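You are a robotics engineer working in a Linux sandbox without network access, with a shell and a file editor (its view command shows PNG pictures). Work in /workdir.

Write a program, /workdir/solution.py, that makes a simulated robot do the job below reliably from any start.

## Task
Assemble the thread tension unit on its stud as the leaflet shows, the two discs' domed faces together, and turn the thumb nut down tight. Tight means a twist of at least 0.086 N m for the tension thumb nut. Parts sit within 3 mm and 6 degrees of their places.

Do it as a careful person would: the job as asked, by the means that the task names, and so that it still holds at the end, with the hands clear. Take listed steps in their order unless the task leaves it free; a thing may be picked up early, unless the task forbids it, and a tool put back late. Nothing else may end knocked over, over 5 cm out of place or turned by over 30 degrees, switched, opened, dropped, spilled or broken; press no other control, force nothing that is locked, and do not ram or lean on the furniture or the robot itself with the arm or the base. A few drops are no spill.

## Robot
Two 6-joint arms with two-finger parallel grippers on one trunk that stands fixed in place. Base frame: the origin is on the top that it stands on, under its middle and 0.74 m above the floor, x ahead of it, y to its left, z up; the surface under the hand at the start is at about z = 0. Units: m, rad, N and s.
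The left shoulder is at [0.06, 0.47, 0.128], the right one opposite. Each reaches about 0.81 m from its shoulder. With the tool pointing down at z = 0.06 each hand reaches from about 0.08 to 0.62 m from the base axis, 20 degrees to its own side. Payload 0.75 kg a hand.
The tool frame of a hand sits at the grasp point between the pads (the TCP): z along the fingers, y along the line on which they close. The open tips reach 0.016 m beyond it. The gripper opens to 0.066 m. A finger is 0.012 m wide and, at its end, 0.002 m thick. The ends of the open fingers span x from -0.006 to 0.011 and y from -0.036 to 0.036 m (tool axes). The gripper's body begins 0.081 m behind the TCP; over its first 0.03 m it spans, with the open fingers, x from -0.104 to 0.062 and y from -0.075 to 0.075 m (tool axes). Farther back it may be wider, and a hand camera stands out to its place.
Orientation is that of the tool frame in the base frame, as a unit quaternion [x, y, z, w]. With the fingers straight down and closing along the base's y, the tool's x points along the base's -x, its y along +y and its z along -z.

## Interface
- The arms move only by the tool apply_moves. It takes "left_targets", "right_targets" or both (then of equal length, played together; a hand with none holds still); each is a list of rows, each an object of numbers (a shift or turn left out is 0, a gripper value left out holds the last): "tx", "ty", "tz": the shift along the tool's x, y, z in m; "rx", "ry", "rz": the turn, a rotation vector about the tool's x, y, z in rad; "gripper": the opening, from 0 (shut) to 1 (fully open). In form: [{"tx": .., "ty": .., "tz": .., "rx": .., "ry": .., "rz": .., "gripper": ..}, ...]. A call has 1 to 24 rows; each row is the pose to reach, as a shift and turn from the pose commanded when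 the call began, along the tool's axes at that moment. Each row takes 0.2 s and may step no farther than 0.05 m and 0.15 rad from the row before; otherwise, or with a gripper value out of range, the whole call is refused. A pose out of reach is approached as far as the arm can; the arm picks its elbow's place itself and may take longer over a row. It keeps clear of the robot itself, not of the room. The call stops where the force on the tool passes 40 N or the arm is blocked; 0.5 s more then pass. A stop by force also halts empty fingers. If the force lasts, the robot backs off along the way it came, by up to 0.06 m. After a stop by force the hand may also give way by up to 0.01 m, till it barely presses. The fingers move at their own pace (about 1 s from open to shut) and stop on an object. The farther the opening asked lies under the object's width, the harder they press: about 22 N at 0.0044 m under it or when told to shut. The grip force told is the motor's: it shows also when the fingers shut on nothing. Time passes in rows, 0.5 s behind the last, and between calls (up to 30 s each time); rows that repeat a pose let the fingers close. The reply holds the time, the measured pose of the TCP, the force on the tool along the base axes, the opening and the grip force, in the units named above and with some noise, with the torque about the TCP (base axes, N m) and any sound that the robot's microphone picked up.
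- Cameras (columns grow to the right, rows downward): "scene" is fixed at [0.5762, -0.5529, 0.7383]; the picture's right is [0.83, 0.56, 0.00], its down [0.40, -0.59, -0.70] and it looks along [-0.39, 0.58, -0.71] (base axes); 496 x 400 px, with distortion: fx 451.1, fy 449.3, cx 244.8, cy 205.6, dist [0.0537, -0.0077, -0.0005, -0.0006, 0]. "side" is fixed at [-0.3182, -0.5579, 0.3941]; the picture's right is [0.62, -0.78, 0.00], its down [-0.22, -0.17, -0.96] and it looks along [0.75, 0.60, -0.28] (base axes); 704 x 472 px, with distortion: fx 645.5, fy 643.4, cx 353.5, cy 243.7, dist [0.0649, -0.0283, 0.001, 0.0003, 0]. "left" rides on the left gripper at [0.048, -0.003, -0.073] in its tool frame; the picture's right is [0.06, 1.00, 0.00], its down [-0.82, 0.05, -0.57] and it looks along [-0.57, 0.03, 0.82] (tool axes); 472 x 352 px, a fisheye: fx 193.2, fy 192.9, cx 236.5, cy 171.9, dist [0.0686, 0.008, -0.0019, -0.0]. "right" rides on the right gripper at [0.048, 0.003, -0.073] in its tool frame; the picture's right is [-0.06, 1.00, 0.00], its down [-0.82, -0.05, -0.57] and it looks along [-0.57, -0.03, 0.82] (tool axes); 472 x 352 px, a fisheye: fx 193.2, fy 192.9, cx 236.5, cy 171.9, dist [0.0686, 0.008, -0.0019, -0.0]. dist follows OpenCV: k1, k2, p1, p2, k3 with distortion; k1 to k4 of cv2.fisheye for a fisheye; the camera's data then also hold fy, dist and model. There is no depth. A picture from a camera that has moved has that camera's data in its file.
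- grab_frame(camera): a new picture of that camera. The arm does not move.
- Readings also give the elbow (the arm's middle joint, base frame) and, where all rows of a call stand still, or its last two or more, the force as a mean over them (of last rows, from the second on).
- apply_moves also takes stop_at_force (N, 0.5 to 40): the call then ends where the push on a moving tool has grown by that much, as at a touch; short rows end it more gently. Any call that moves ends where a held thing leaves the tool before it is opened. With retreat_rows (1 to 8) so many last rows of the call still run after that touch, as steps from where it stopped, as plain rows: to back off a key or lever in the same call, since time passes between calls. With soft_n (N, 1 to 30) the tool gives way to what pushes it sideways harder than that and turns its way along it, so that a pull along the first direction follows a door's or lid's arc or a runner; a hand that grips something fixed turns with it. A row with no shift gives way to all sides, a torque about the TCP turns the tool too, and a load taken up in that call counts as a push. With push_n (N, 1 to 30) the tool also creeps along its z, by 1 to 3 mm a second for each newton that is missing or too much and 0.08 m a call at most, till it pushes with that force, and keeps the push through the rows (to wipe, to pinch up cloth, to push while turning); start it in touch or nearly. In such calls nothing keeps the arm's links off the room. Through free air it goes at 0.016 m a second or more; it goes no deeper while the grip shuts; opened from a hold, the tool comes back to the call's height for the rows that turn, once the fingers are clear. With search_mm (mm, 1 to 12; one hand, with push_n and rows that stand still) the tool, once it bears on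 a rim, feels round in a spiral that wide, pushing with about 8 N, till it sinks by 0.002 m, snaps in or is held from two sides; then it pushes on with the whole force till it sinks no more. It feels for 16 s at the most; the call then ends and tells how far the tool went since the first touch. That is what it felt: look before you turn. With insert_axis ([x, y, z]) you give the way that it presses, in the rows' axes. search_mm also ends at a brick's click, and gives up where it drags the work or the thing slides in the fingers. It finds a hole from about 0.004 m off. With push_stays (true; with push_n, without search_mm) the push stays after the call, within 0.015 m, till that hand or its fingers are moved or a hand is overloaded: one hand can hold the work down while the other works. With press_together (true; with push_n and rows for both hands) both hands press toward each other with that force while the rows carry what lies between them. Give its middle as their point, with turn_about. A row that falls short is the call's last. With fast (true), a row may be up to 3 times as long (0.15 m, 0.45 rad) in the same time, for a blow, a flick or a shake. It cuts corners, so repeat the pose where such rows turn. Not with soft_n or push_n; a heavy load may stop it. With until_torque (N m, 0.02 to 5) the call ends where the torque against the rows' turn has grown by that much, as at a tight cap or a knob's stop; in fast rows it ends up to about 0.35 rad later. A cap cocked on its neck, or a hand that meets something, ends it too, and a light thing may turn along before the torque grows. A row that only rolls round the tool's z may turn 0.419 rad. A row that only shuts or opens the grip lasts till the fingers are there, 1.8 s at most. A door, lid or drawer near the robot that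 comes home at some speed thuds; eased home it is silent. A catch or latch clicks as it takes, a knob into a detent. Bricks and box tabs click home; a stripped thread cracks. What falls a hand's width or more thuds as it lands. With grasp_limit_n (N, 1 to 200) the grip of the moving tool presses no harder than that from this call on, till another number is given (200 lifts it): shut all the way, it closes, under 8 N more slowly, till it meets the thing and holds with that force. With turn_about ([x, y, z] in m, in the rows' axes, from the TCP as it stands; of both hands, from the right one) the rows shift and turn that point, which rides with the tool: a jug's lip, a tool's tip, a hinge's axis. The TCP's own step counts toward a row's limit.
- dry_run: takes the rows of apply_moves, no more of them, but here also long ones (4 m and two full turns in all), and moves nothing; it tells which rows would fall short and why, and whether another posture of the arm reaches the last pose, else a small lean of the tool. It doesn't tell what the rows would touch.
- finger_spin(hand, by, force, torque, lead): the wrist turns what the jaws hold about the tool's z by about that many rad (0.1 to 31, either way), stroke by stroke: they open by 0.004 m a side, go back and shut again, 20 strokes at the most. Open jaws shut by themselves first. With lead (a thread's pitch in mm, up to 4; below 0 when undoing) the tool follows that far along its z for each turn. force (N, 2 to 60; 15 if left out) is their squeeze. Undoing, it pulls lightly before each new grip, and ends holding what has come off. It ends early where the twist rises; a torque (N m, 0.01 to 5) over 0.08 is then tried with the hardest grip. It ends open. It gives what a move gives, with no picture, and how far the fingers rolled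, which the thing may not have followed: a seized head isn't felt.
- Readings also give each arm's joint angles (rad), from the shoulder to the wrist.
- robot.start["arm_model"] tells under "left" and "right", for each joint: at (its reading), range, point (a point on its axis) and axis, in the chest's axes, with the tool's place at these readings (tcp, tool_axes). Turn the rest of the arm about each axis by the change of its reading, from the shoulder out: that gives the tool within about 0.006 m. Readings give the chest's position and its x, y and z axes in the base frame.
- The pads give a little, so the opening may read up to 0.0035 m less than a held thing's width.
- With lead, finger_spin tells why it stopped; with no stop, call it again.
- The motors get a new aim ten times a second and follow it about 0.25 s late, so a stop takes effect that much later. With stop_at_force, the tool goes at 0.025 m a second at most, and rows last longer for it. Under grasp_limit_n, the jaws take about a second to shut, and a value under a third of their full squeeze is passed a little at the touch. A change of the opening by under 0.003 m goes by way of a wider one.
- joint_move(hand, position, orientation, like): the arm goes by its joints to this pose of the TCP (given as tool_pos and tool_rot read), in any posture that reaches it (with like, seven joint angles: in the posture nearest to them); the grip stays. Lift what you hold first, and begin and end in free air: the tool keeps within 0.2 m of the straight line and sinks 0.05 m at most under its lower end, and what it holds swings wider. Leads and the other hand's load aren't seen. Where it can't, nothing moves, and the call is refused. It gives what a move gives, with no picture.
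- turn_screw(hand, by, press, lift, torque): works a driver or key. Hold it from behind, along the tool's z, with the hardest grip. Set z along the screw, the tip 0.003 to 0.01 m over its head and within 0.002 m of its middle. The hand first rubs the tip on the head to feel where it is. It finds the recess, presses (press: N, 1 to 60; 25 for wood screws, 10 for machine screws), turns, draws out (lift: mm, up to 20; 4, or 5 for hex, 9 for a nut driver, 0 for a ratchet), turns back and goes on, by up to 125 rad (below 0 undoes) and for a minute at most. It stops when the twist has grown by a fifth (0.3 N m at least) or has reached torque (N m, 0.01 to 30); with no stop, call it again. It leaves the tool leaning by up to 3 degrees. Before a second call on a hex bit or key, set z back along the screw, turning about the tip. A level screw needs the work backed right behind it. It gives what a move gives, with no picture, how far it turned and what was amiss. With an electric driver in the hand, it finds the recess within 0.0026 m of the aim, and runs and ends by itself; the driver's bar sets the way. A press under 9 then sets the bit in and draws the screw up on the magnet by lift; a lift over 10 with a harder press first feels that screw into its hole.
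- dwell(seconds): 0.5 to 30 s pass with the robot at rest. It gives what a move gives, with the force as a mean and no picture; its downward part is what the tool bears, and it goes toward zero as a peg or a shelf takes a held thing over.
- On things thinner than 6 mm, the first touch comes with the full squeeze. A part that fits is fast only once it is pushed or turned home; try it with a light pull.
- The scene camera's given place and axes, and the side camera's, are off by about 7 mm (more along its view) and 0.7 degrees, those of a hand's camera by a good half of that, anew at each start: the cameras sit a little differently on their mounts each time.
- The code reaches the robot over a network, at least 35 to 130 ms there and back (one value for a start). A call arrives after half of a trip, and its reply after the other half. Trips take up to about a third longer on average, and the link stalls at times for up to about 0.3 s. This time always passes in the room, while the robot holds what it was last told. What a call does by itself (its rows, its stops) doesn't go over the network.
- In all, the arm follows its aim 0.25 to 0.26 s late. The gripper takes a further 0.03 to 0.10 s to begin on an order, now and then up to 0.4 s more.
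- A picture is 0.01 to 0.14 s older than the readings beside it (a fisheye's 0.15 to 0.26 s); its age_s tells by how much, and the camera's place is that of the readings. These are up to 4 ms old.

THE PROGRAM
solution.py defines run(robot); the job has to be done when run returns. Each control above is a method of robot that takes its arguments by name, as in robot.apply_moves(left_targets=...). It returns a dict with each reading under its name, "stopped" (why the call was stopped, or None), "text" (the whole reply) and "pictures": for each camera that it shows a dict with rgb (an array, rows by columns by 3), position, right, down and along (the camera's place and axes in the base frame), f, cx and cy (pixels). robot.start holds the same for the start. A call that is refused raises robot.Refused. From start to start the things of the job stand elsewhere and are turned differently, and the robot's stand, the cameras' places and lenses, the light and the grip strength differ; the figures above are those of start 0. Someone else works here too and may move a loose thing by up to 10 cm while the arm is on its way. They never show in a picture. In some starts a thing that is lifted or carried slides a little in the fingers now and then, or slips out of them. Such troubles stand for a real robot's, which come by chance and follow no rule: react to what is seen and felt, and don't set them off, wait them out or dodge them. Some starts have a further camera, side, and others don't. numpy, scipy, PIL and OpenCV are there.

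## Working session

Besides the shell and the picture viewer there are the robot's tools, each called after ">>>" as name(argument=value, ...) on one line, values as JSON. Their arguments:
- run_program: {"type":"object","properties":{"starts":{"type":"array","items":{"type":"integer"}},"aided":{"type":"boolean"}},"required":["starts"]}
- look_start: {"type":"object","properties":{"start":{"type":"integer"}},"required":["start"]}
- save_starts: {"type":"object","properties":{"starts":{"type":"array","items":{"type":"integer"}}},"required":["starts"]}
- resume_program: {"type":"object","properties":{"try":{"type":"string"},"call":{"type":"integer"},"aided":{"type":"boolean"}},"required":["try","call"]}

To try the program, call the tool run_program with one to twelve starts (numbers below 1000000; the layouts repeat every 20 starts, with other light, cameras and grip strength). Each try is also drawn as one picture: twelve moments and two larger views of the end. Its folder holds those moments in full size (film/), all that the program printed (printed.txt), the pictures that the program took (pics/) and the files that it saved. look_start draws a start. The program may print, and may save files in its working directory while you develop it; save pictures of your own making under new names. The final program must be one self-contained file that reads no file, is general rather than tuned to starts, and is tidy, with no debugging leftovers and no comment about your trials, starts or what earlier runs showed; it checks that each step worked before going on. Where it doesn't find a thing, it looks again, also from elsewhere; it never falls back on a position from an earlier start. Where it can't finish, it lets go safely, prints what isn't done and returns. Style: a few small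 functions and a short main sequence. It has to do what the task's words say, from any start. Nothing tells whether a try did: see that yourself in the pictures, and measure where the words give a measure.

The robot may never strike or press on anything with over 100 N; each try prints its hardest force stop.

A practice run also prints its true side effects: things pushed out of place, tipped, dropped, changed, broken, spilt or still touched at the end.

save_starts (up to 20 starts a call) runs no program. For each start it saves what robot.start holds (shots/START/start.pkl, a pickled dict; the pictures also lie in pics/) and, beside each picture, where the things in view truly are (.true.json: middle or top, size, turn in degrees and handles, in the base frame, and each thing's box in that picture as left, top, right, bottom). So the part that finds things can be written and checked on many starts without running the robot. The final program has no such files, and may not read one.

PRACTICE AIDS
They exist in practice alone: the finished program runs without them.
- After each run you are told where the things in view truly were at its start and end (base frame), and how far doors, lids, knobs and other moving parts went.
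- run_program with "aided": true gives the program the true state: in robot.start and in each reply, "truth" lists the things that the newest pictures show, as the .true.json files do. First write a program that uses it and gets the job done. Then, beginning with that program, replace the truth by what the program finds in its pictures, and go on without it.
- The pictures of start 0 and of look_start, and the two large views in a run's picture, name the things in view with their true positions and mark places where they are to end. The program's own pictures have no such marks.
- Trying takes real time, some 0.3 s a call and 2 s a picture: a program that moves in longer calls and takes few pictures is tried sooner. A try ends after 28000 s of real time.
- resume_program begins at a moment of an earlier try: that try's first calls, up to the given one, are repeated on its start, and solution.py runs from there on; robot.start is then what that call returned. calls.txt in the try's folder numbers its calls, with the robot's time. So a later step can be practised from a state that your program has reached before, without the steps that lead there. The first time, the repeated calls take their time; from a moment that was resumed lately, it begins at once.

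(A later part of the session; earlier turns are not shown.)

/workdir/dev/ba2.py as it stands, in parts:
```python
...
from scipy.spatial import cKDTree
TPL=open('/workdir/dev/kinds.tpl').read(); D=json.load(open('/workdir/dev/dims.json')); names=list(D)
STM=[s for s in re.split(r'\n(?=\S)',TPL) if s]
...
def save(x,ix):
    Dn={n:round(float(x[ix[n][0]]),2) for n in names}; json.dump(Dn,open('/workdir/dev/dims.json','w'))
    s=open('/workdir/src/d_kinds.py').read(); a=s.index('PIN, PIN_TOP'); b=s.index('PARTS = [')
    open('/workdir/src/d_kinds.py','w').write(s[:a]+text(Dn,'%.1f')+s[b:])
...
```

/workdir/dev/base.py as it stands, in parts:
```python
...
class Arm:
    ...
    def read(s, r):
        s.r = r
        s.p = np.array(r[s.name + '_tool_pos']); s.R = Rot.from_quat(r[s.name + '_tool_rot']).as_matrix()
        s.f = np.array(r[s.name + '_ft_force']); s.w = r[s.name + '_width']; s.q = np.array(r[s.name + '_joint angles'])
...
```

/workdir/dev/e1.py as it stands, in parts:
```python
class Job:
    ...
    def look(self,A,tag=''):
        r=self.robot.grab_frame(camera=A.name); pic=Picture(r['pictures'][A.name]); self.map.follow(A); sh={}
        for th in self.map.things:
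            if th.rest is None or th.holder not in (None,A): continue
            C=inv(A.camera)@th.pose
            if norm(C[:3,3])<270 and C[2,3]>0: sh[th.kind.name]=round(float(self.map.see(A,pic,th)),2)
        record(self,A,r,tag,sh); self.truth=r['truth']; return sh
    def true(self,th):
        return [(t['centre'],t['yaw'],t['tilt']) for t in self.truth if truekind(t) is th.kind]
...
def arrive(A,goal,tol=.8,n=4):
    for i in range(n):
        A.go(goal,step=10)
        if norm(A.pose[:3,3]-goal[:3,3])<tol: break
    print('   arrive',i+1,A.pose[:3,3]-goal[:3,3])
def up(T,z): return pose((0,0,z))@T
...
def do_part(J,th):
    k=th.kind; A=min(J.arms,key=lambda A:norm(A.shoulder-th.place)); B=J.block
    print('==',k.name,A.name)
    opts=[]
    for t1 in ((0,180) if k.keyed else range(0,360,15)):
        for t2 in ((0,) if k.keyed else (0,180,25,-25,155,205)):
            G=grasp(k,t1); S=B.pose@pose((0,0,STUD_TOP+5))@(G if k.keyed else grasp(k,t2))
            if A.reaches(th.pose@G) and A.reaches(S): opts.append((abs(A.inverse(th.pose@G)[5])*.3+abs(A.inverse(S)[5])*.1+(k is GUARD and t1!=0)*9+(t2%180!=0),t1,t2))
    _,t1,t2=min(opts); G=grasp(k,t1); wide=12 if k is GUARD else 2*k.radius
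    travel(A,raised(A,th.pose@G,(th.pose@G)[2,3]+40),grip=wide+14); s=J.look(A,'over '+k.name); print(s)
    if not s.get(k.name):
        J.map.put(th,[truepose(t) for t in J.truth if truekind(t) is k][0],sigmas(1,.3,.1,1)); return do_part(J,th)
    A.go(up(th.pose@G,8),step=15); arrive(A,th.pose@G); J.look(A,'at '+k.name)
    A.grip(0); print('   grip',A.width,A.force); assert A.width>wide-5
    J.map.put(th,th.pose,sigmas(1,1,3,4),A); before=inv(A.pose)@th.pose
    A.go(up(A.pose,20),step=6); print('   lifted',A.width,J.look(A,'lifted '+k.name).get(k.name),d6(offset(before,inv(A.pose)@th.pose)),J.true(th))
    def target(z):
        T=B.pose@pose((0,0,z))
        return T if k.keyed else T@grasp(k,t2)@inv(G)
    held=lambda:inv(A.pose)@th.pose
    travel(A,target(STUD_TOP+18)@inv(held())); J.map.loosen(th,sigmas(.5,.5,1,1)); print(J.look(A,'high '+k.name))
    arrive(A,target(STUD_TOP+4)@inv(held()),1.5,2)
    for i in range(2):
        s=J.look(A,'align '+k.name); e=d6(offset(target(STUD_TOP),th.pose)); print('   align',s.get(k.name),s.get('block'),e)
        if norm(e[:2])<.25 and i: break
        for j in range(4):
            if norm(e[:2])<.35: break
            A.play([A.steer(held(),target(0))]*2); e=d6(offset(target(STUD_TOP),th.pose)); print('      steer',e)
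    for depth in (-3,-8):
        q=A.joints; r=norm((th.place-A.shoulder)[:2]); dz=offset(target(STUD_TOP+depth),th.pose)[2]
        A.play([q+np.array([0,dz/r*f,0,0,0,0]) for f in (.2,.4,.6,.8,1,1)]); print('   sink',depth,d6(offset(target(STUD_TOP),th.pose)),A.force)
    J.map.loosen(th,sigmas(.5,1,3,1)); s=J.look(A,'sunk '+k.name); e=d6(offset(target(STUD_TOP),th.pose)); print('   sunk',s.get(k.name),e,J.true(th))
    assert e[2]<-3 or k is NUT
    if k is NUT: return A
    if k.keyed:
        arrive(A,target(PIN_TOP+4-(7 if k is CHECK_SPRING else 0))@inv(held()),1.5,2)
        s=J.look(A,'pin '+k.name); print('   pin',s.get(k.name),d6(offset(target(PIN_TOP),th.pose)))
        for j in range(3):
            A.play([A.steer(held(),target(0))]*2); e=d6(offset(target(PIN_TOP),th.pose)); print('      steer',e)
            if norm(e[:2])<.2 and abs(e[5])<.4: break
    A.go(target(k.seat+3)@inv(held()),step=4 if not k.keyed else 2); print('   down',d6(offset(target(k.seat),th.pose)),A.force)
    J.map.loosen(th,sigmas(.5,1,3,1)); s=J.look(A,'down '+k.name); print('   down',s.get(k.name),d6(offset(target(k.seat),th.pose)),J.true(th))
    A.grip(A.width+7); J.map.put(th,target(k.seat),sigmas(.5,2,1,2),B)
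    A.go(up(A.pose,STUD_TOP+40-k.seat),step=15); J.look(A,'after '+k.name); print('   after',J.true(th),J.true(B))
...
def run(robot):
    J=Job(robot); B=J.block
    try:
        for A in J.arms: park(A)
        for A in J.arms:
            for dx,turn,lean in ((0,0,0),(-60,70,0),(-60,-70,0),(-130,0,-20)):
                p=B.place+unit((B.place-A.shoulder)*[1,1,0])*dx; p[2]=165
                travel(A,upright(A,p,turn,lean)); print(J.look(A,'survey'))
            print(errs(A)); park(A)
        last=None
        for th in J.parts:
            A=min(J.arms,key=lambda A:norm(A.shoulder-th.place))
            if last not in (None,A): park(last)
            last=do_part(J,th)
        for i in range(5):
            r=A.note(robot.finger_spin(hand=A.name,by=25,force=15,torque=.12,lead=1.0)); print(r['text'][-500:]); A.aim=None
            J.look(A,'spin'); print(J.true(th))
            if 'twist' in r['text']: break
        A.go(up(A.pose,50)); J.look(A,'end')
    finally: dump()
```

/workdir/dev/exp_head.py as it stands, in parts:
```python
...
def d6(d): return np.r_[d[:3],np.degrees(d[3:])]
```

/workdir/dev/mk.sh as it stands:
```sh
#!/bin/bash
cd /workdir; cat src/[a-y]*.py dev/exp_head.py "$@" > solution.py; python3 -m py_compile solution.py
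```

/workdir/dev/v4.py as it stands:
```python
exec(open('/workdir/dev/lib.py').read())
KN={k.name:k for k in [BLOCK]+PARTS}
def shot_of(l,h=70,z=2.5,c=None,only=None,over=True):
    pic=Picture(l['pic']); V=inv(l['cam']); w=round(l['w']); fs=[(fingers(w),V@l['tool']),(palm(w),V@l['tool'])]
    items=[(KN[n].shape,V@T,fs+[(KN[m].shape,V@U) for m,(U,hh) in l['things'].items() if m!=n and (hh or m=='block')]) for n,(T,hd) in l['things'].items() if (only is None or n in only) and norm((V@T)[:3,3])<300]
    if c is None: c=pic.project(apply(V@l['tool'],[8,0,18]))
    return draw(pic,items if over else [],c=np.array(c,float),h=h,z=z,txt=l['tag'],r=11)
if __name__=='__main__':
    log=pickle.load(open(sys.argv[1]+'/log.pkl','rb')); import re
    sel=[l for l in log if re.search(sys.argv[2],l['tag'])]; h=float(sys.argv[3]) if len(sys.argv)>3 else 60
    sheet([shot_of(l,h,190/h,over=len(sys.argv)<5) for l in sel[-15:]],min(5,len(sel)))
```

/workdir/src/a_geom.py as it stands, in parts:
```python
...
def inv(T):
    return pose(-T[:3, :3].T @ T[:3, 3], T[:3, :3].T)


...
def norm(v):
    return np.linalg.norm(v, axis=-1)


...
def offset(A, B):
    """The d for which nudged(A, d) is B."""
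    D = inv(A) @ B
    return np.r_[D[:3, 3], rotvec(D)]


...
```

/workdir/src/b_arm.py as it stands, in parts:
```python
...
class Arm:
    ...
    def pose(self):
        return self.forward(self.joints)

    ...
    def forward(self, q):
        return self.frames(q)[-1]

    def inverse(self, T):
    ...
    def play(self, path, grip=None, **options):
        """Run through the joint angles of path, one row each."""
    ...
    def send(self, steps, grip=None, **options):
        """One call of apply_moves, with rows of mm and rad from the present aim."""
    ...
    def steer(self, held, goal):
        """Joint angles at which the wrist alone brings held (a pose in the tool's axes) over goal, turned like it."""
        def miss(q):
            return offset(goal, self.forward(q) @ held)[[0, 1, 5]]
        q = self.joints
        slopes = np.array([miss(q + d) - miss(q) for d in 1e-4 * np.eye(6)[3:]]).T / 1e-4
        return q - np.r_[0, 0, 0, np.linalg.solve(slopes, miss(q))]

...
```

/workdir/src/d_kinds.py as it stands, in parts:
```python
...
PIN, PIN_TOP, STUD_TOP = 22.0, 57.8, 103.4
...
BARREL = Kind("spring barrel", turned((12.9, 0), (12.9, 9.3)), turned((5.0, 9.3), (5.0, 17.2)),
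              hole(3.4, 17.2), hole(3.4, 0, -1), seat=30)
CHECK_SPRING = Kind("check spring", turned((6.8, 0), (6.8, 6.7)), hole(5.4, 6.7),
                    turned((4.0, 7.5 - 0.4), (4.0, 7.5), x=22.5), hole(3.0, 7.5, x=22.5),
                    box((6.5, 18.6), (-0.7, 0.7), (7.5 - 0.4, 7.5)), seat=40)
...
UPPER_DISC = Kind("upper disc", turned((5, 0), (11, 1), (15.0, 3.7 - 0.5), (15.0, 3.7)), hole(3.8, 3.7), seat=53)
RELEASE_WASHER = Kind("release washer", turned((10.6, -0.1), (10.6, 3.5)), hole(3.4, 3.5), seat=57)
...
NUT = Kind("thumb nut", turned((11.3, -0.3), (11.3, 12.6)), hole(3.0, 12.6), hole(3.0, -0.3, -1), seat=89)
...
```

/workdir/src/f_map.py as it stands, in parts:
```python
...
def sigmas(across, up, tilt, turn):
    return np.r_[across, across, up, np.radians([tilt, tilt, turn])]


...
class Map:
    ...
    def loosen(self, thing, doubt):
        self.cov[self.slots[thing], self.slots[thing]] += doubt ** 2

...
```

View /workdir/v/a.png

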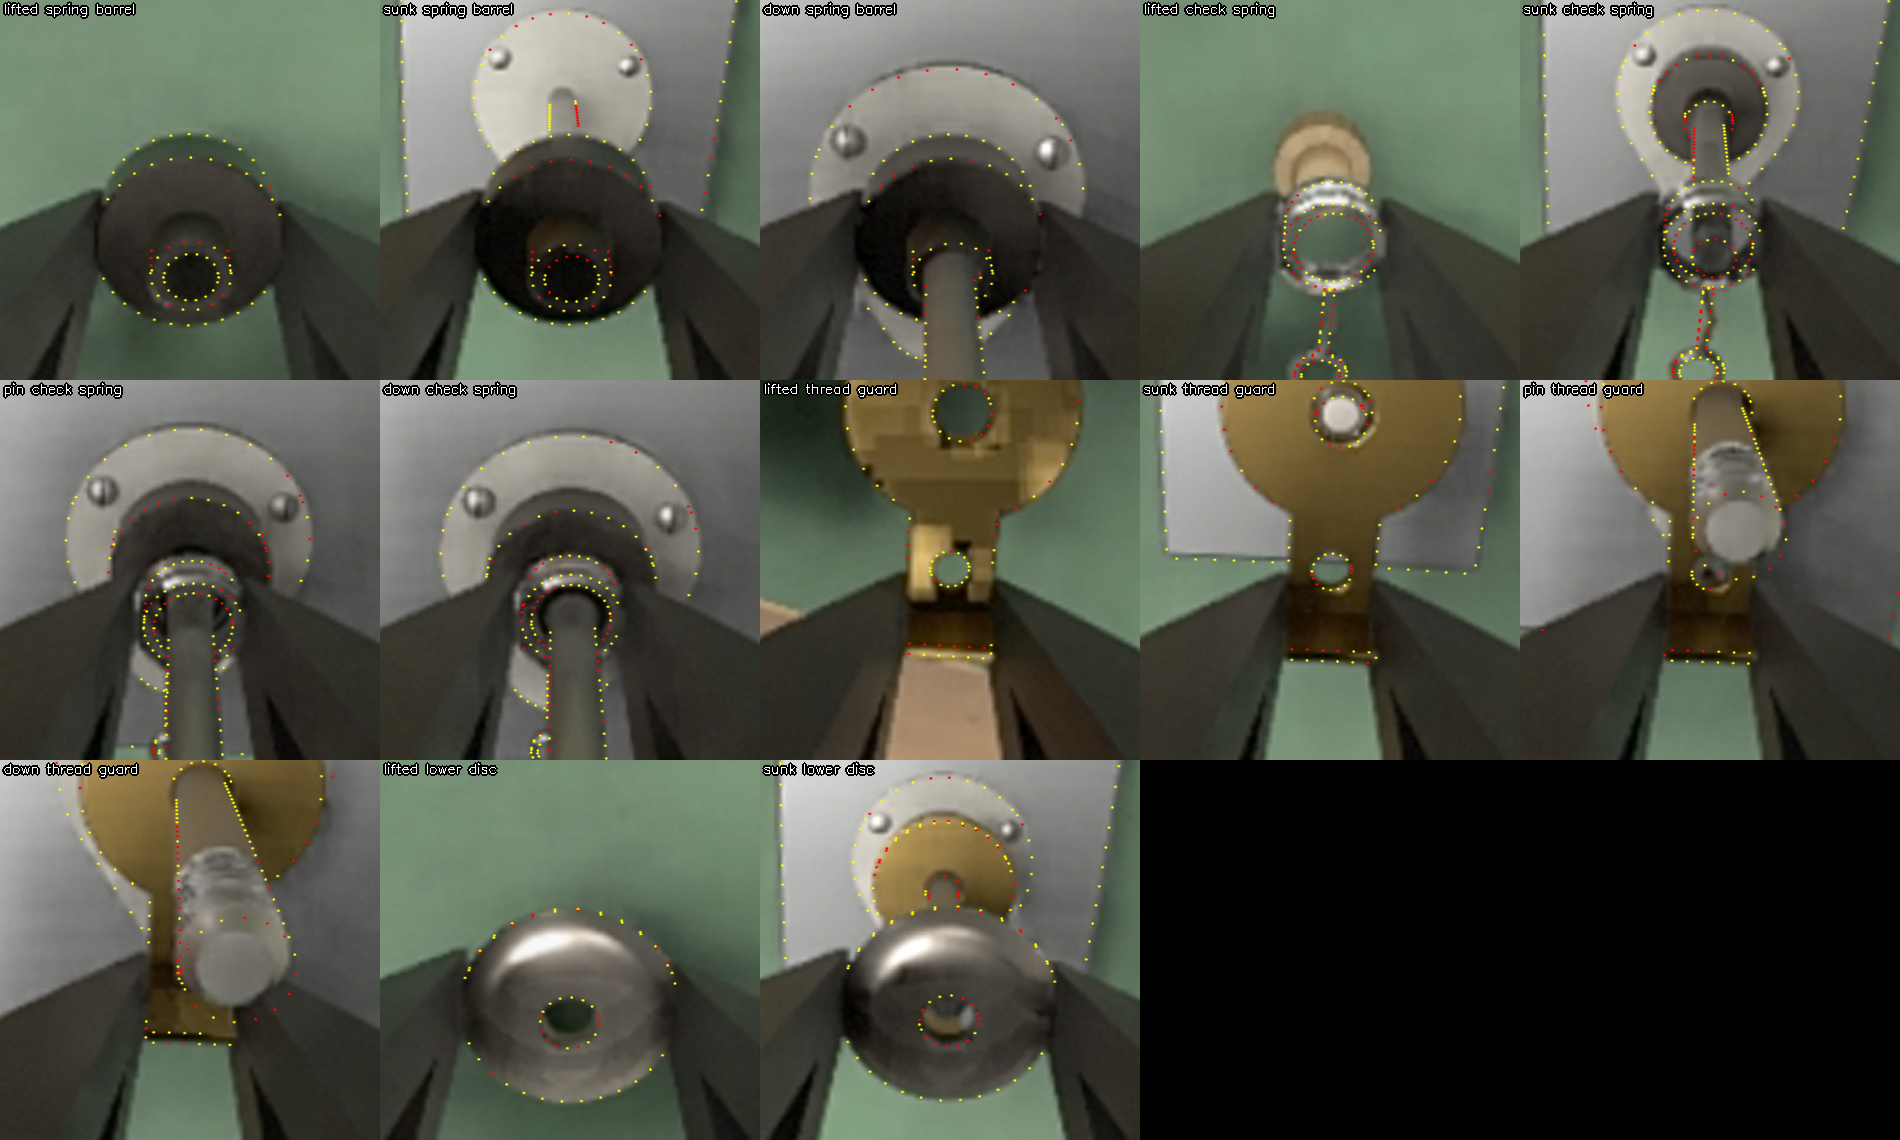

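```bash
cd /workdir; python3 - <<'E'
s=open('dev/e1.py').read()
a=s.index("    for i in range(2):\n        s=J.look(A,'align"); b=s.index("    if k is NUT: return A")
s=s[:a]+'''    offs=[(0,0)] if k in (BARREL,CHECK_SPRING,UPPER_DISC,RELEASE_WASHER) else [(1,0),(0,-1),(-1.2,1.2),(-1.7,0),(1.5,1.5),(0,0)]
    if k is NUT: offs=[(0,0)]
    for off in offs:
        arrive(A,target(STUD_TOP+4)@inv(held()),1.5,2); J.map.loosen(th,sigmas(.3,.3,2,1)); J.look(A,'align '+k.name)
        aim=target(STUD_TOP)@pose((*off,0)); h0=held()
        for j in range(4):
            e=d6(offset(aim,th.pose))
            if norm(e[:2])<.35: break
            A.play([A.steer(held(),aim)]*2)
        q=A.joints; r=norm((th.place-A.shoulder)[:2]); dz=offset(target(STUD_TOP-5),th.pose)[2]
        q1=q+np.array([0,dz/r,0,0,0,0]); A.play([q+(q1-q)*f for f in (.2,.4,.6,.8,1,1)]); o=f'{off} down {d6(offset(target(STUD_TOP),th.pose))[:3]} fz {A.force[2]}'
        base=A.inverse(A.aim)
        for rho in (1.5,2.2,3,3.8,4.6):
            if offset(target(STUD_TOP),th.pose)[2]<-2.5: o+=' IN'; break
            base=base+np.array([0,.7/r,0,0,0,0])
            rows=[base+np.array([0,0,0,np.cos(a),np.sin(a),0])*rho/200 for a in np.arange(10)*np.pi/4+rho*2]+[base]
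            A.send([offset(A.aim,A.forward(v)) for v in rows]); o+=f' | {rho} {d6(offset(target(STUD_TOP),th.pose))[:3]}'
        J.map.loosen(th,sigmas(.5,1,3,1)); s=J.look(A,'sunk '+k.name); e=d6(offset(target(STUD_TOP),th.pose)); print('  ',o,'slip',d6(offset(h0,held()))[[2,4]],J.true(th))
    assert e[2]<-2 or k is NUT
'''+s[b:]
s=s.replace("print('   arrive',i+1,A.pose[:3,3]-goal[:3,3])","").replace("print(J.look(A,'survey'))","J.look(A,'survey')").replace("; print(s)\n","\n").replace("print(J.look(A,'high '+k.name))","J.look(A,'high '+k.name)").replace("; print('      steer',e)","")
s=s.replace("    arrive(A,target(STUD_TOP+4)@inv(held()),1.5,2)\n    offs","    offs").replace("PIN_TOP+4-(7 if k is CHECK_SPRING else 0)","PIN_TOP+7-(7 if k is CHECK_SPRING else 0)")
s=s.replace("print(r['text'][-500:])","print(r['stopped'],[l for l in r['text'].split('\\n') if not l.startswith(('left_','right_','chest'))])")
s=s.replace("if 'twist' in r['text']: break","if i>2: break")
open('dev/e1.py','w').write(s)
import re
for f in ('dev/kinds.tpl','src/d_kinds.py'):
    s=open(f).read()
    for a,b in zip((89,77,73,60,57,53,49.5,48,40,30),(93,81,77,63,59,55,51,49.5,41,31)): s=s.replace(f'seat={a})',f'seat={b} )')
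    open(f,'w').write(s.replace(' )',')'))
E
grep -o "seat=[0-9.]*" src/d_kinds.py | xargs; dev/mk.sh dev/e1.py
```

```text
seat=0.0 seat=31 seat=41 seat=49.5 seat=51 seat=55 seat=59 seat=63 seat=77 seat=81 seat=93
```

>>> run_program(starts=[2], aided=true)

```text
start 2: the program ran to its end; ended at 958 s after 530 calls; force stops 0; side effects: none; picture: runs/014_start2/film.png
truly, at the start (base frame, m): tension stud block middle [0.268, 0.015, 0.064], turned -79.0 degrees; spring barrel middle [0.42, 0.147, 0.021], turned -115.0 degrees; check spring middle [0.274, 0.205, 0.025], turned 0.0 degrees; thread guard middle [0.237, 0.355, 0.019], turned -163.0 degrees; tension disc middle [0.355, 0.14, 0.023], turned -90.0 degrees; tension disc middle [0.355, 0.22, 0.023], turned -90.0 degrees; release washer middle [0.265, -0.145, 0.023], turned -90.0 degrees; beehive spring middle [0.356, -0.118, 0.019], turned -92.0 degrees; stop washer middle [0.265, -0.3, 0.023], turned -90.0 degrees; numbered dial middle [0.355, -0.16, 0.018], turned -90.0 degrees; tension thumb nut middle [0.396, -0.008, 0.019], turned 76.0 degrees; tension unit board middle [0.35, -0.01, 0.014], turned -90.0 degrees; tension unit leaflet middle [0.616, 0.001, 0.133], turned -90.0 degrees; red t-shirt middle [0.315, 0.526, 0.036]; cream mending basket middle [0.31, 0.524, 0.03], turned -90.0 degrees
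truly, at the end (base frame, m): tension stud block middle [0.269, 0.016, 0.064], turned -79.0 degrees; spring barrel middle [0.27, 0.016, 0.052], turned -155.0 degrees; check spring middle [0.271, 0.007, 0.057], turned -82.0 degrees; thread guard middle [0.274, -0.015, 0.066], turned -79.0 degrees; tension disc middle [0.27, 0.016, 0.064], turned -165.0 degrees; tension disc middle [0.27, 0.016, 0.068], turned -174.0 degrees; release washer middle [0.269, 0.016, 0.072], turned -105.0 degrees; beehive spring middle [0.269, 0.016, 0.081], turned -146.0 degrees; stop washer middle [0.272, 0.04, 0.044], turned 12.0 degrees; numbered dial middle [0.269, 0.016, 0.094], turned 138.0 degrees; tension thumb nut middle [0.269, 0.016, 0.117], turned -78.0 degrees; tension unit board middle [0.35, -0.01, 0.014], turned -90.0 degrees; red t-shirt middle [0.315, 0.526, 0.036]; cream mending basket middle [0.31, 0.524, 0.03], turned -90.0 degrees; tension unit leaflet middle [0.616, 0.001, 0.133], turned -90.0 degrees
[([0.265, 0.022, 0.114], -4.0, 36)]
   (1.5, 1.5) down [ 0.61  1.65 -2.12] fz 0.1 | 1.5 [-0.32  0.27 -3.61] IN slip [-0.07  0.02] [([0.268, 0.018, 0.115], -4.0, 38)]
   (0, 0) down [-0.07  0.2  -2.73] fz 2.0 IN slip [-0.22  0.24] [([0.269, 0.018, 0.116], -4.0, 36)]
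   down [-0.8   0.47 18.33  1.29  0.31 -0.  ] [ 0.3  0.5 18.3]
   down 0.39 [-0.18  0.16 17.86  2.95  0.99 -0.05] [([0.269, 0.018, 0.113], 0.0, 62)]
   after [([0.268, 0.018, 0.114], -2.0, 59)] [([0.269, 0.015, 0.064], -79.0, 0)]
== numbered dial right
   grip 33.6 [-2.  -1.8  1.1]
   lifted 33.6 0.65 [ 0.92 -1.15 -0.34  0.34 -0.83 -0.11] [([0.354, -0.16, 0.036], -90.0, 1)]
   (1, 0) down [0.36 0.03 6.11] fz 11.6 | 1.5 [-1.06  1.46  6.13] | 2.2 [-1.43  1.13  1.03] | 3 [ 0.51 -0.52 -5.58] IN slip [ 0.08 -1.54] [([0.269, 0.016, 0.115], -34.0, 3)]
   (0, -1) down [ 0.22 -0.01 -3.1 ] fz 1.3 IN slip [ 0.06 -0.06] [([0.269, 0.016, 0.118], -34.0, 1)]
   (-1.2, 1.2) down [-1.1   1.31  1.21] fz 4.9 | 1.5 [-0.91  1.86  1.26] | 2.2 [-1.61  3.55  1.26] | 3 [-2.5   2.86  1.29] | 3.8 [-2.44  2.04  0.96] | 4.6 [-2.73  1.79  0.45] slip [ 0.04 -5.96] [([0.267, 0.02, 0.121], -34.0, 8)]
   (-1.7, 0) down [-1.04  0.16 -0.5 ] fz 6.9 | 1.5 [-0.56 -0.01 -0.96] | 2.2 [ 0.33 -0.54 -6.78] IN slip [ 0.09 -1.06] [([0.269, 0.016, 0.114], -34.0, 5)]
   (1.5, 1.5) down [2.22 1.13 1.54] fz 5.3 | 1.5 [2.11 2.95 1.5 ] | 2.2 [0.67 3.98 1.36] | 3 [0.57 3.92 1.34] | 3.8 [-0.55  1.96  1.03] | 4.6 [-0.87  2.2   0.57] slip [-0.05 -3.04] [([0.27, 0.019, 0.121], -34.0, 7)]
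   (0, 0) down [-0.17  0.28 -4.11] fz -1.3 IN slip [ 0.02 -0.2 ] [([0.269, 0.016, 0.116], -35.0, 2)]
   down [-0.41  0.56  1.01 -0.37 -0.17  0.02] [4.1 6.2 0.1]
   down 0.73 [-0.51  0.31  0.43 -0.93 -0.57 -0.11] [([0.269, 0.016, 0.099], -35.0, 1)]
   after [([0.269, 0.015, 0.095], -35.0, 2)] [([0.269, 0.016, 0.064], -79.0, 0)]
== thumb nut right
   grip 23.599999999999998 [ 3.1  2.7 -0.4]
   lifted 23.599999999999998 0.67 [-1.12  0.32 -0.22  0.6  -3.38  0.08] [([0.396, -0.007, 0.04], 76.0, 0)]
   (0, 0) down [-0.43  0.81 -4.21] fz -2.6 IN slip [0.12 0.16] [([0.269, 0.016, 0.118], 116.0, 0)]
None ['time: 746.5', 'fingers rolled: 5.009', 'strokes: 5']
[([0.269, 0.016, 0.117], -78.0, 0)]
None ['time: 814.5', 'fingers rolled: 6.405', 'strokes: 8']
[([0.269, 0.016, 0.117], -78.0, 0)]
None ['time: 879.6', 'fingers rolled: 6.475', 'strokes: 4']
[([0.269, 0.016, 0.117], -78.0, 0)]
None ['time: 954.9', 'fingers rolled: 1.466', 'strokes: 4']
[([0.269, 0.016, 0.117], -78.0, 0)]
```

```bash
cd /workdir; sed -n '3,75p' runs/014_start2/printed.txt | cut -c1-330 | sed 's/  */ /g; s/\[(\[//; s/0\.\([0-9][0-9][0-9]\)/\1/g' | head -72
```

```text
== spring barrel left
 grip 24.299999999999997 [0.8 0.4 7.5]
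 lifted 24.299999999999997 0.86 [-0.31 0.16 -0.18 0.41 0.07 -0.29] 0.42, 148, 035], -115.0, 1)]
 (0, 0) down [ 0.09 -0.07 -4.12] fz -0.3 IN slip [-0.11 0.09] 269, 015, 0.12], -154.0, 1)]
 down [-0.07 0.27 2.44 0.17 -0.02 0.03] [ 0.5 -1. 2.3]
 down 0.78 [-0.39 -0.43 1.84 -0.09 -0.75 0.12] 268, 015, 054], -154.0, 1)]
 after 268, 015, 052], -155.0, 0)] [([268, 015, 064], -79.0, 0)]
== check spring left
 grip 14.7 [ 1.4 -1.5 1. ]
 lifted 14.7 0.58 [-0.33 0.24 0.13 0.01 -0.84 -1.46] 275, 205, 044], -1.0, 0)]
 (0, 0) down [ 0.19 0.49 -3.18] fz 0.8 IN slip [-0.14 0.01] 271, 005, 116], -80.0, 2)]
 pin 0.65 [-0.14 0.11 -0.38 -0.03 0. -0.02]
 down [ 0.9 0.05 7.77 -0.02 -0.57 -0.13] [ 0.3 -1.1 11.6]
 down 0.61 [ 0.3 0.26 7.94 0.58 -4.3 -0.66] 0.27, 005, 067], -80.0, 8)]
 after 0.27, 006, 057], -82.0, 0)] [([268, 015, 064], -79.0, 0)]
== thread guard left
 grip 11.2 [-0.7 0.7 4.5]
 lifted 11.2 0.68 [-0.23 1. 0.55 1.21 0.63 -0.06] 238, 354, 039], -163.0, 0)]
 (1, 0) down [ 0.58 0.45 -0.24] fz 5.4 | 1.5 [ 0.28 -0.7 -6.22] IN slip [ 1. -0.76] 0.27, 007, 117], -80.0, 4)]
 (0, -1) down [-0.05 -0.6 -4.18] fz -0.2 IN slip [ 0.25 -0.18] 0.27, 007, 117], -80.0, 4)]
 (-1.2, 1.2) down [-0.98 1.81 -1.61] fz 1.5 | 1.5 [-0.89 0.08 -5.13] IN slip [ 0.81 -0.71] 271, 006, 119], -80.0, 12)]
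 (-1.7, 0) down [-2.2 -1.39 -1.83] fz 2.1 | 1.5 [-1.38 -1.16 -4.84] IN slip [0.08 0.26] 269, 007, 118], -79.0, 13)]
 (1.5, 1.5) down [ 2.26 2.41 -2.35] fz 0.5 | 1.5 [ 2.33 1.83 -4.42] IN slip [0.58 1.43] 272, 003, 0.12], -80.0, 15)]
 (0, 0) down [-0.21 0.22 -5.13] fz -2.5 IN slip [0.47 1.95] 271, 006, 0.12], -80.0, 17)]
 pin 0.0 [-3.15 0.58 23.13 0.34 -0.7 0.49]
 down [ 1.43 -0.16 5.19 0.16 -0.53 -0.11] [ 0.1 -2. 2.8]
 down 0.5 [ 0.86 -0.13 4.36 0.97 0.64 -0.4 ] 272, -005, 089], -80.0, 57)]
 after 272, -005, 085], -80.0, 58)] [([268, 015, 064], -79.0, 0)]
== lower disc left
 grip 28.6 [0.3 0.3 0.5]
 lifted 28.6 0.76 [-0.47 0.14 0.24 0.6 -0.67 -0.13] 355, 0.14, 041], -90.0, 0)]
 (1, 0) down [0.63 0.8 0.8 ] fz 6.0 | 1.5 [0.41 0.5 0.34] | 2.2 [ 0.13 0.33 -5.3 ] IN slip [-0.31 1.98] 269, 014, 112], -124.0, 6)]
 (0, -1) down [ 0.26 -0.78 -4.97] fz -1.9 IN slip [0.21 2.1 ] 268, 014, 112], -124.0, 4)]
 (-1.2, 1.2) down [ 0.08 0.6 -1.53] fz 2.3 | 1.5 [ 0.38 0.27 -6.8 ] IN slip [0.03 0.56] 269, 014, 0.11], -124.0, 2)]
 (-1.7, 0) down [-0.89 -0.3 -3.1 ] fz 0.1 IN slip [0. 0.11] 269, 015, 114], -125.0, 1)]
 (1.5, 1.5) down [ 0.58 0.51 -0.2 ] fz 4.1 | 1.5 [ 0.56 0.06 -6.77] IN slip [-0.03 -0.16] 268, 014, 0.11], -124.0, 2)]
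 (0, 0) down [-0.26 0.4 -5. ] fz -0.8 IN slip [-0.04 0.11] 269, 014, 112], -125.0, 2)]
 down [ 0.29 0.16 4.48 -0.18 0.09 0.01] [0. 0. 3.7]
 down 0.9 [-0.35 0.18 4.4 -0.6 -0.64 0.16] 269, 014, 069], -125.0, 2)]
 after 269, 014, 068], -126.0, 16)] [([268, 014, 064], -79.0, 0)]
== upper disc left
 grip 28.7 [ 1.4 -1.7 -0.1]
 lifted 28.7 0.61 [-0.35 -0.08 -0.36 -2.01 1.4 -0.11] 356, 0.22, 041], -90.0, 180)]
 (0, 0) down [-0.22 0.52 -2.67] fz 1.5 IN slip [0.27 5.68] 269, 014, 115], -124.0, 179)]
 down [ 0.72 0.15 1.8 0.06 0.18 -0.13] [-0.8 -0.3 1.3]
 down 0.71 [0.4 0.05 1.17 0.7 2.53 0.1 ] 269, 014, 071], -124.0, 175)]
 after 269, 014, 0.07], -125.0, 175)] [([268, 014, 064], -79.0, 0)]
== release washer right
 grip 20.5 [ 1.1 2.4 -0.5]
 lifted 20.5 0.79 [ 1.93 -1.37 -0.59 1.16 1.43 0.01] 265, -145, 042], -90.0, 0)]
 (0, 0) down [-1.18 0.56 0.59] fz 6.0 | 1.5 [-1.3 1.11 0.57] | 2.2 [-1.87 2.23 -0.14] | 3 [-0.58 0.58 -0.96] | 3.8 [ 0.9 -0.69 -8.35] IN slip [-0.54 -0.84] 269, 015, 109], -48.0, 15)]
 down [ 0.85 -1.08 2.28 -0.71 -0.48 0.06] [2. 4.8 3.5]
 down 0.71 [ 1.03 -0.53 2.26 -3.52 -3.62 0.01] 269, 015, 076], -48.0, 12)]
 after 269, 014, 074], -47.0, 4)] [([269, 015, 064], -79.0, 0)]
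== beehive spring right
 grip 19.599999999999998 [3.3 4.3 0.5]
 lifted 19.599999999999998 0.7 [-0.37 -0.78 0.1 0.96 1.04 -0.1 ] 356, -117, 036], -92.0, 1)]
 (1, 0) down [ 1.06 -0.04 -3.29] fz 0.0 IN slip [-0.15 -0.83] 0.27, 015, 119], -34.0, 2)]
 (0, -1) down [-0.34 -0.81 -4.25] fz 0.0 IN slip [-0. -0.34] 268, 015, 119], -33.0, 2)]
 (-1.2, 1.2) down [-0.63 1.61 -1.41] fz 10.6 | 1.5 [ 0.1 0.26 -5.22] IN slip [ 0.18 -1.44] 269, 016, 118], -33.0, 5)]
 (-1.7, 0) down [-1.23 0.59 -1.76] fz 3.7 | 1.5 [-0.56 0.41 -2.59] IN slip [ 0.19 -0.3 ] 269, 016, 0.12], -33.0, 2)]
 (1.5, 1.5) down [ 2.08 2.21 -0.06] fz 2.2 | 1.5 [ 1.22 1.11 -1.11] | 2.2 [ 0.02 0.84 -2.22] | 3 [-0.14 0.12 -7.86] IN slip [-0.21 1.08] 269, 016, 115], -33.0, 1)]
 (0, 0) down [-0.34 0.53 -2.08] fz 3.6 | 1.5 [ 0.31 -0.17 -6. ] IN slip [-0.01 -0.29] 269, 015, 117], -33.0, 2)]
 down [ 0.18 -0.04 0.03 -0.31 -0.16 -0.09] [3.4 8.3 1. ]
 down 0.8 [ 0.76 0.07 0.18 0.63 -1.72 -0.7 ] 269, 015, 082], -34.0, 1)]
 after 269, 015, 082], -33.0, 2)] [([269, 015, 064], -79.0, 0)]
== stop washer right
 grip 16.7 [-0.5 0.6 5.1]
 lifted 16.7 0.62 [ 0.06 -0.04 0.14 -0.04 0.35 -0.01] 266, -299, 042], -90.0, 0)]
 (1, 0) down [ 0.62 0.33 -0.05] fz 6.0 | 1.5 [ 0.96 -0.26 -5.68] IN slip [ 0.02 -0.39] 269, 016, 112], -9.0, 2)]
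 (0, -1) down [ 0.22 -0.75 -5.31] fz -0.7 IN slip [-0.03 -0. ] 269, 015, 112], -9.0, 2)]
 (-1.2, 1.2) down [-1.13 1.46 0.93] fz 2.4 | 1.5 [-1.36 2.4 0.44] | 2.2 [-1.44 2.47 0.11] | 3 [-1.76 2.79 -0.08] | 3.8 [ 0.75 -0.32 -7.01] IN slip [-0.29 0.66] 269, 016, 111], -9.0, 10)]
```

```bash
cd /workdir; tail -12 runs/014_start2/calls.txt; python3 dev/v4.py runs/014_start2 'nut|spin|end' 60 x; python3 - <<'E'
import pickle,numpy as np
log=pickle.load(open('/workdir/runs/014_start2/log.pkl','rb'))
for l in log[-8:]: print(l['tag'],l['tool'][:3,3].round(1),l['tool'][:3,2].round(3),np.degrees(l['reading']).round(),l['w'],[t for t in l['truth'] if 'nut' in t['name']][0]['foot_top_z'])
print(log[-1]['truth'][-5:][0])
E
```

```text
519 679.4 s grab_frame
520 746.5 s finger_spin
521 746.6 s grab_frame
522 814.5 s finger_spin
523 814.6 s grab_frame
524 879.6 s finger_spin
525 879.6 s grab_frame
526 954.9 s finger_spin
527 955.0 s grab_frame
528 956.2 s joint_move
529 957.5 s apply_moves
530 957.5 s grab_frame
high thumb nut [264.3  21.5 158.9] [ 0.034 -0.053 -0.998] [ 68.  52.  30.   0.  98. -35.] 23.599999999999998 [0.136, 0.15]
align thumb nut [264.5  22.6 137.7] [ 0.028 -0.052 -0.998] [ 68.  51.  35.   1.  93. -35.] 23.599999999999998 [0.115, 0.129]
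sunk thumb nut [265.2  21.4 133.2] [ 0.03  -0.072 -0.997] [ 68.  52.  34.   0.  94. -35.] 23.599999999999998 [0.111, 0.124]
spin [268.8  15.1  95.5] [ 0.018 -0.072 -0.997] [ 67.  51.  43.   0.  87. 123.] 65.5 [0.111, 0.124]
spin [267.3  14.8  98.2] [ 0.018 -0.076 -0.997] [ 67.  51.  43.   0.  87. 150.] 49.2 [0.111, 0.124]
spin [265.9  19.5 107.3] [ 0.028 -0.073 -0.997] [ 68.  52.  40.  -0.  89. 154.] 66.10000000000001 [0.111, 0.124]
spin [266.8  16.3  66.4] [ 0.014 -0.071 -0.997] [ 67.  52.  47.   1.  82. 153.] 65.4 [0.111, 0.124]
end [266.8  16.4 112.8] [ 0.009 -0.077 -0.997] [ 67.  51.  39.   1.  91. 153.] 65.4 [0.111, 0.124]
{'name': 'tension thumb nut', 'centre': [0.269, 0.016, 0.117], 'size': [0.025, 0.025, 0.013], 'yaw': -78.0, 'tilt': 0, 'foot_top_z': [0.111, 0.124]}
```

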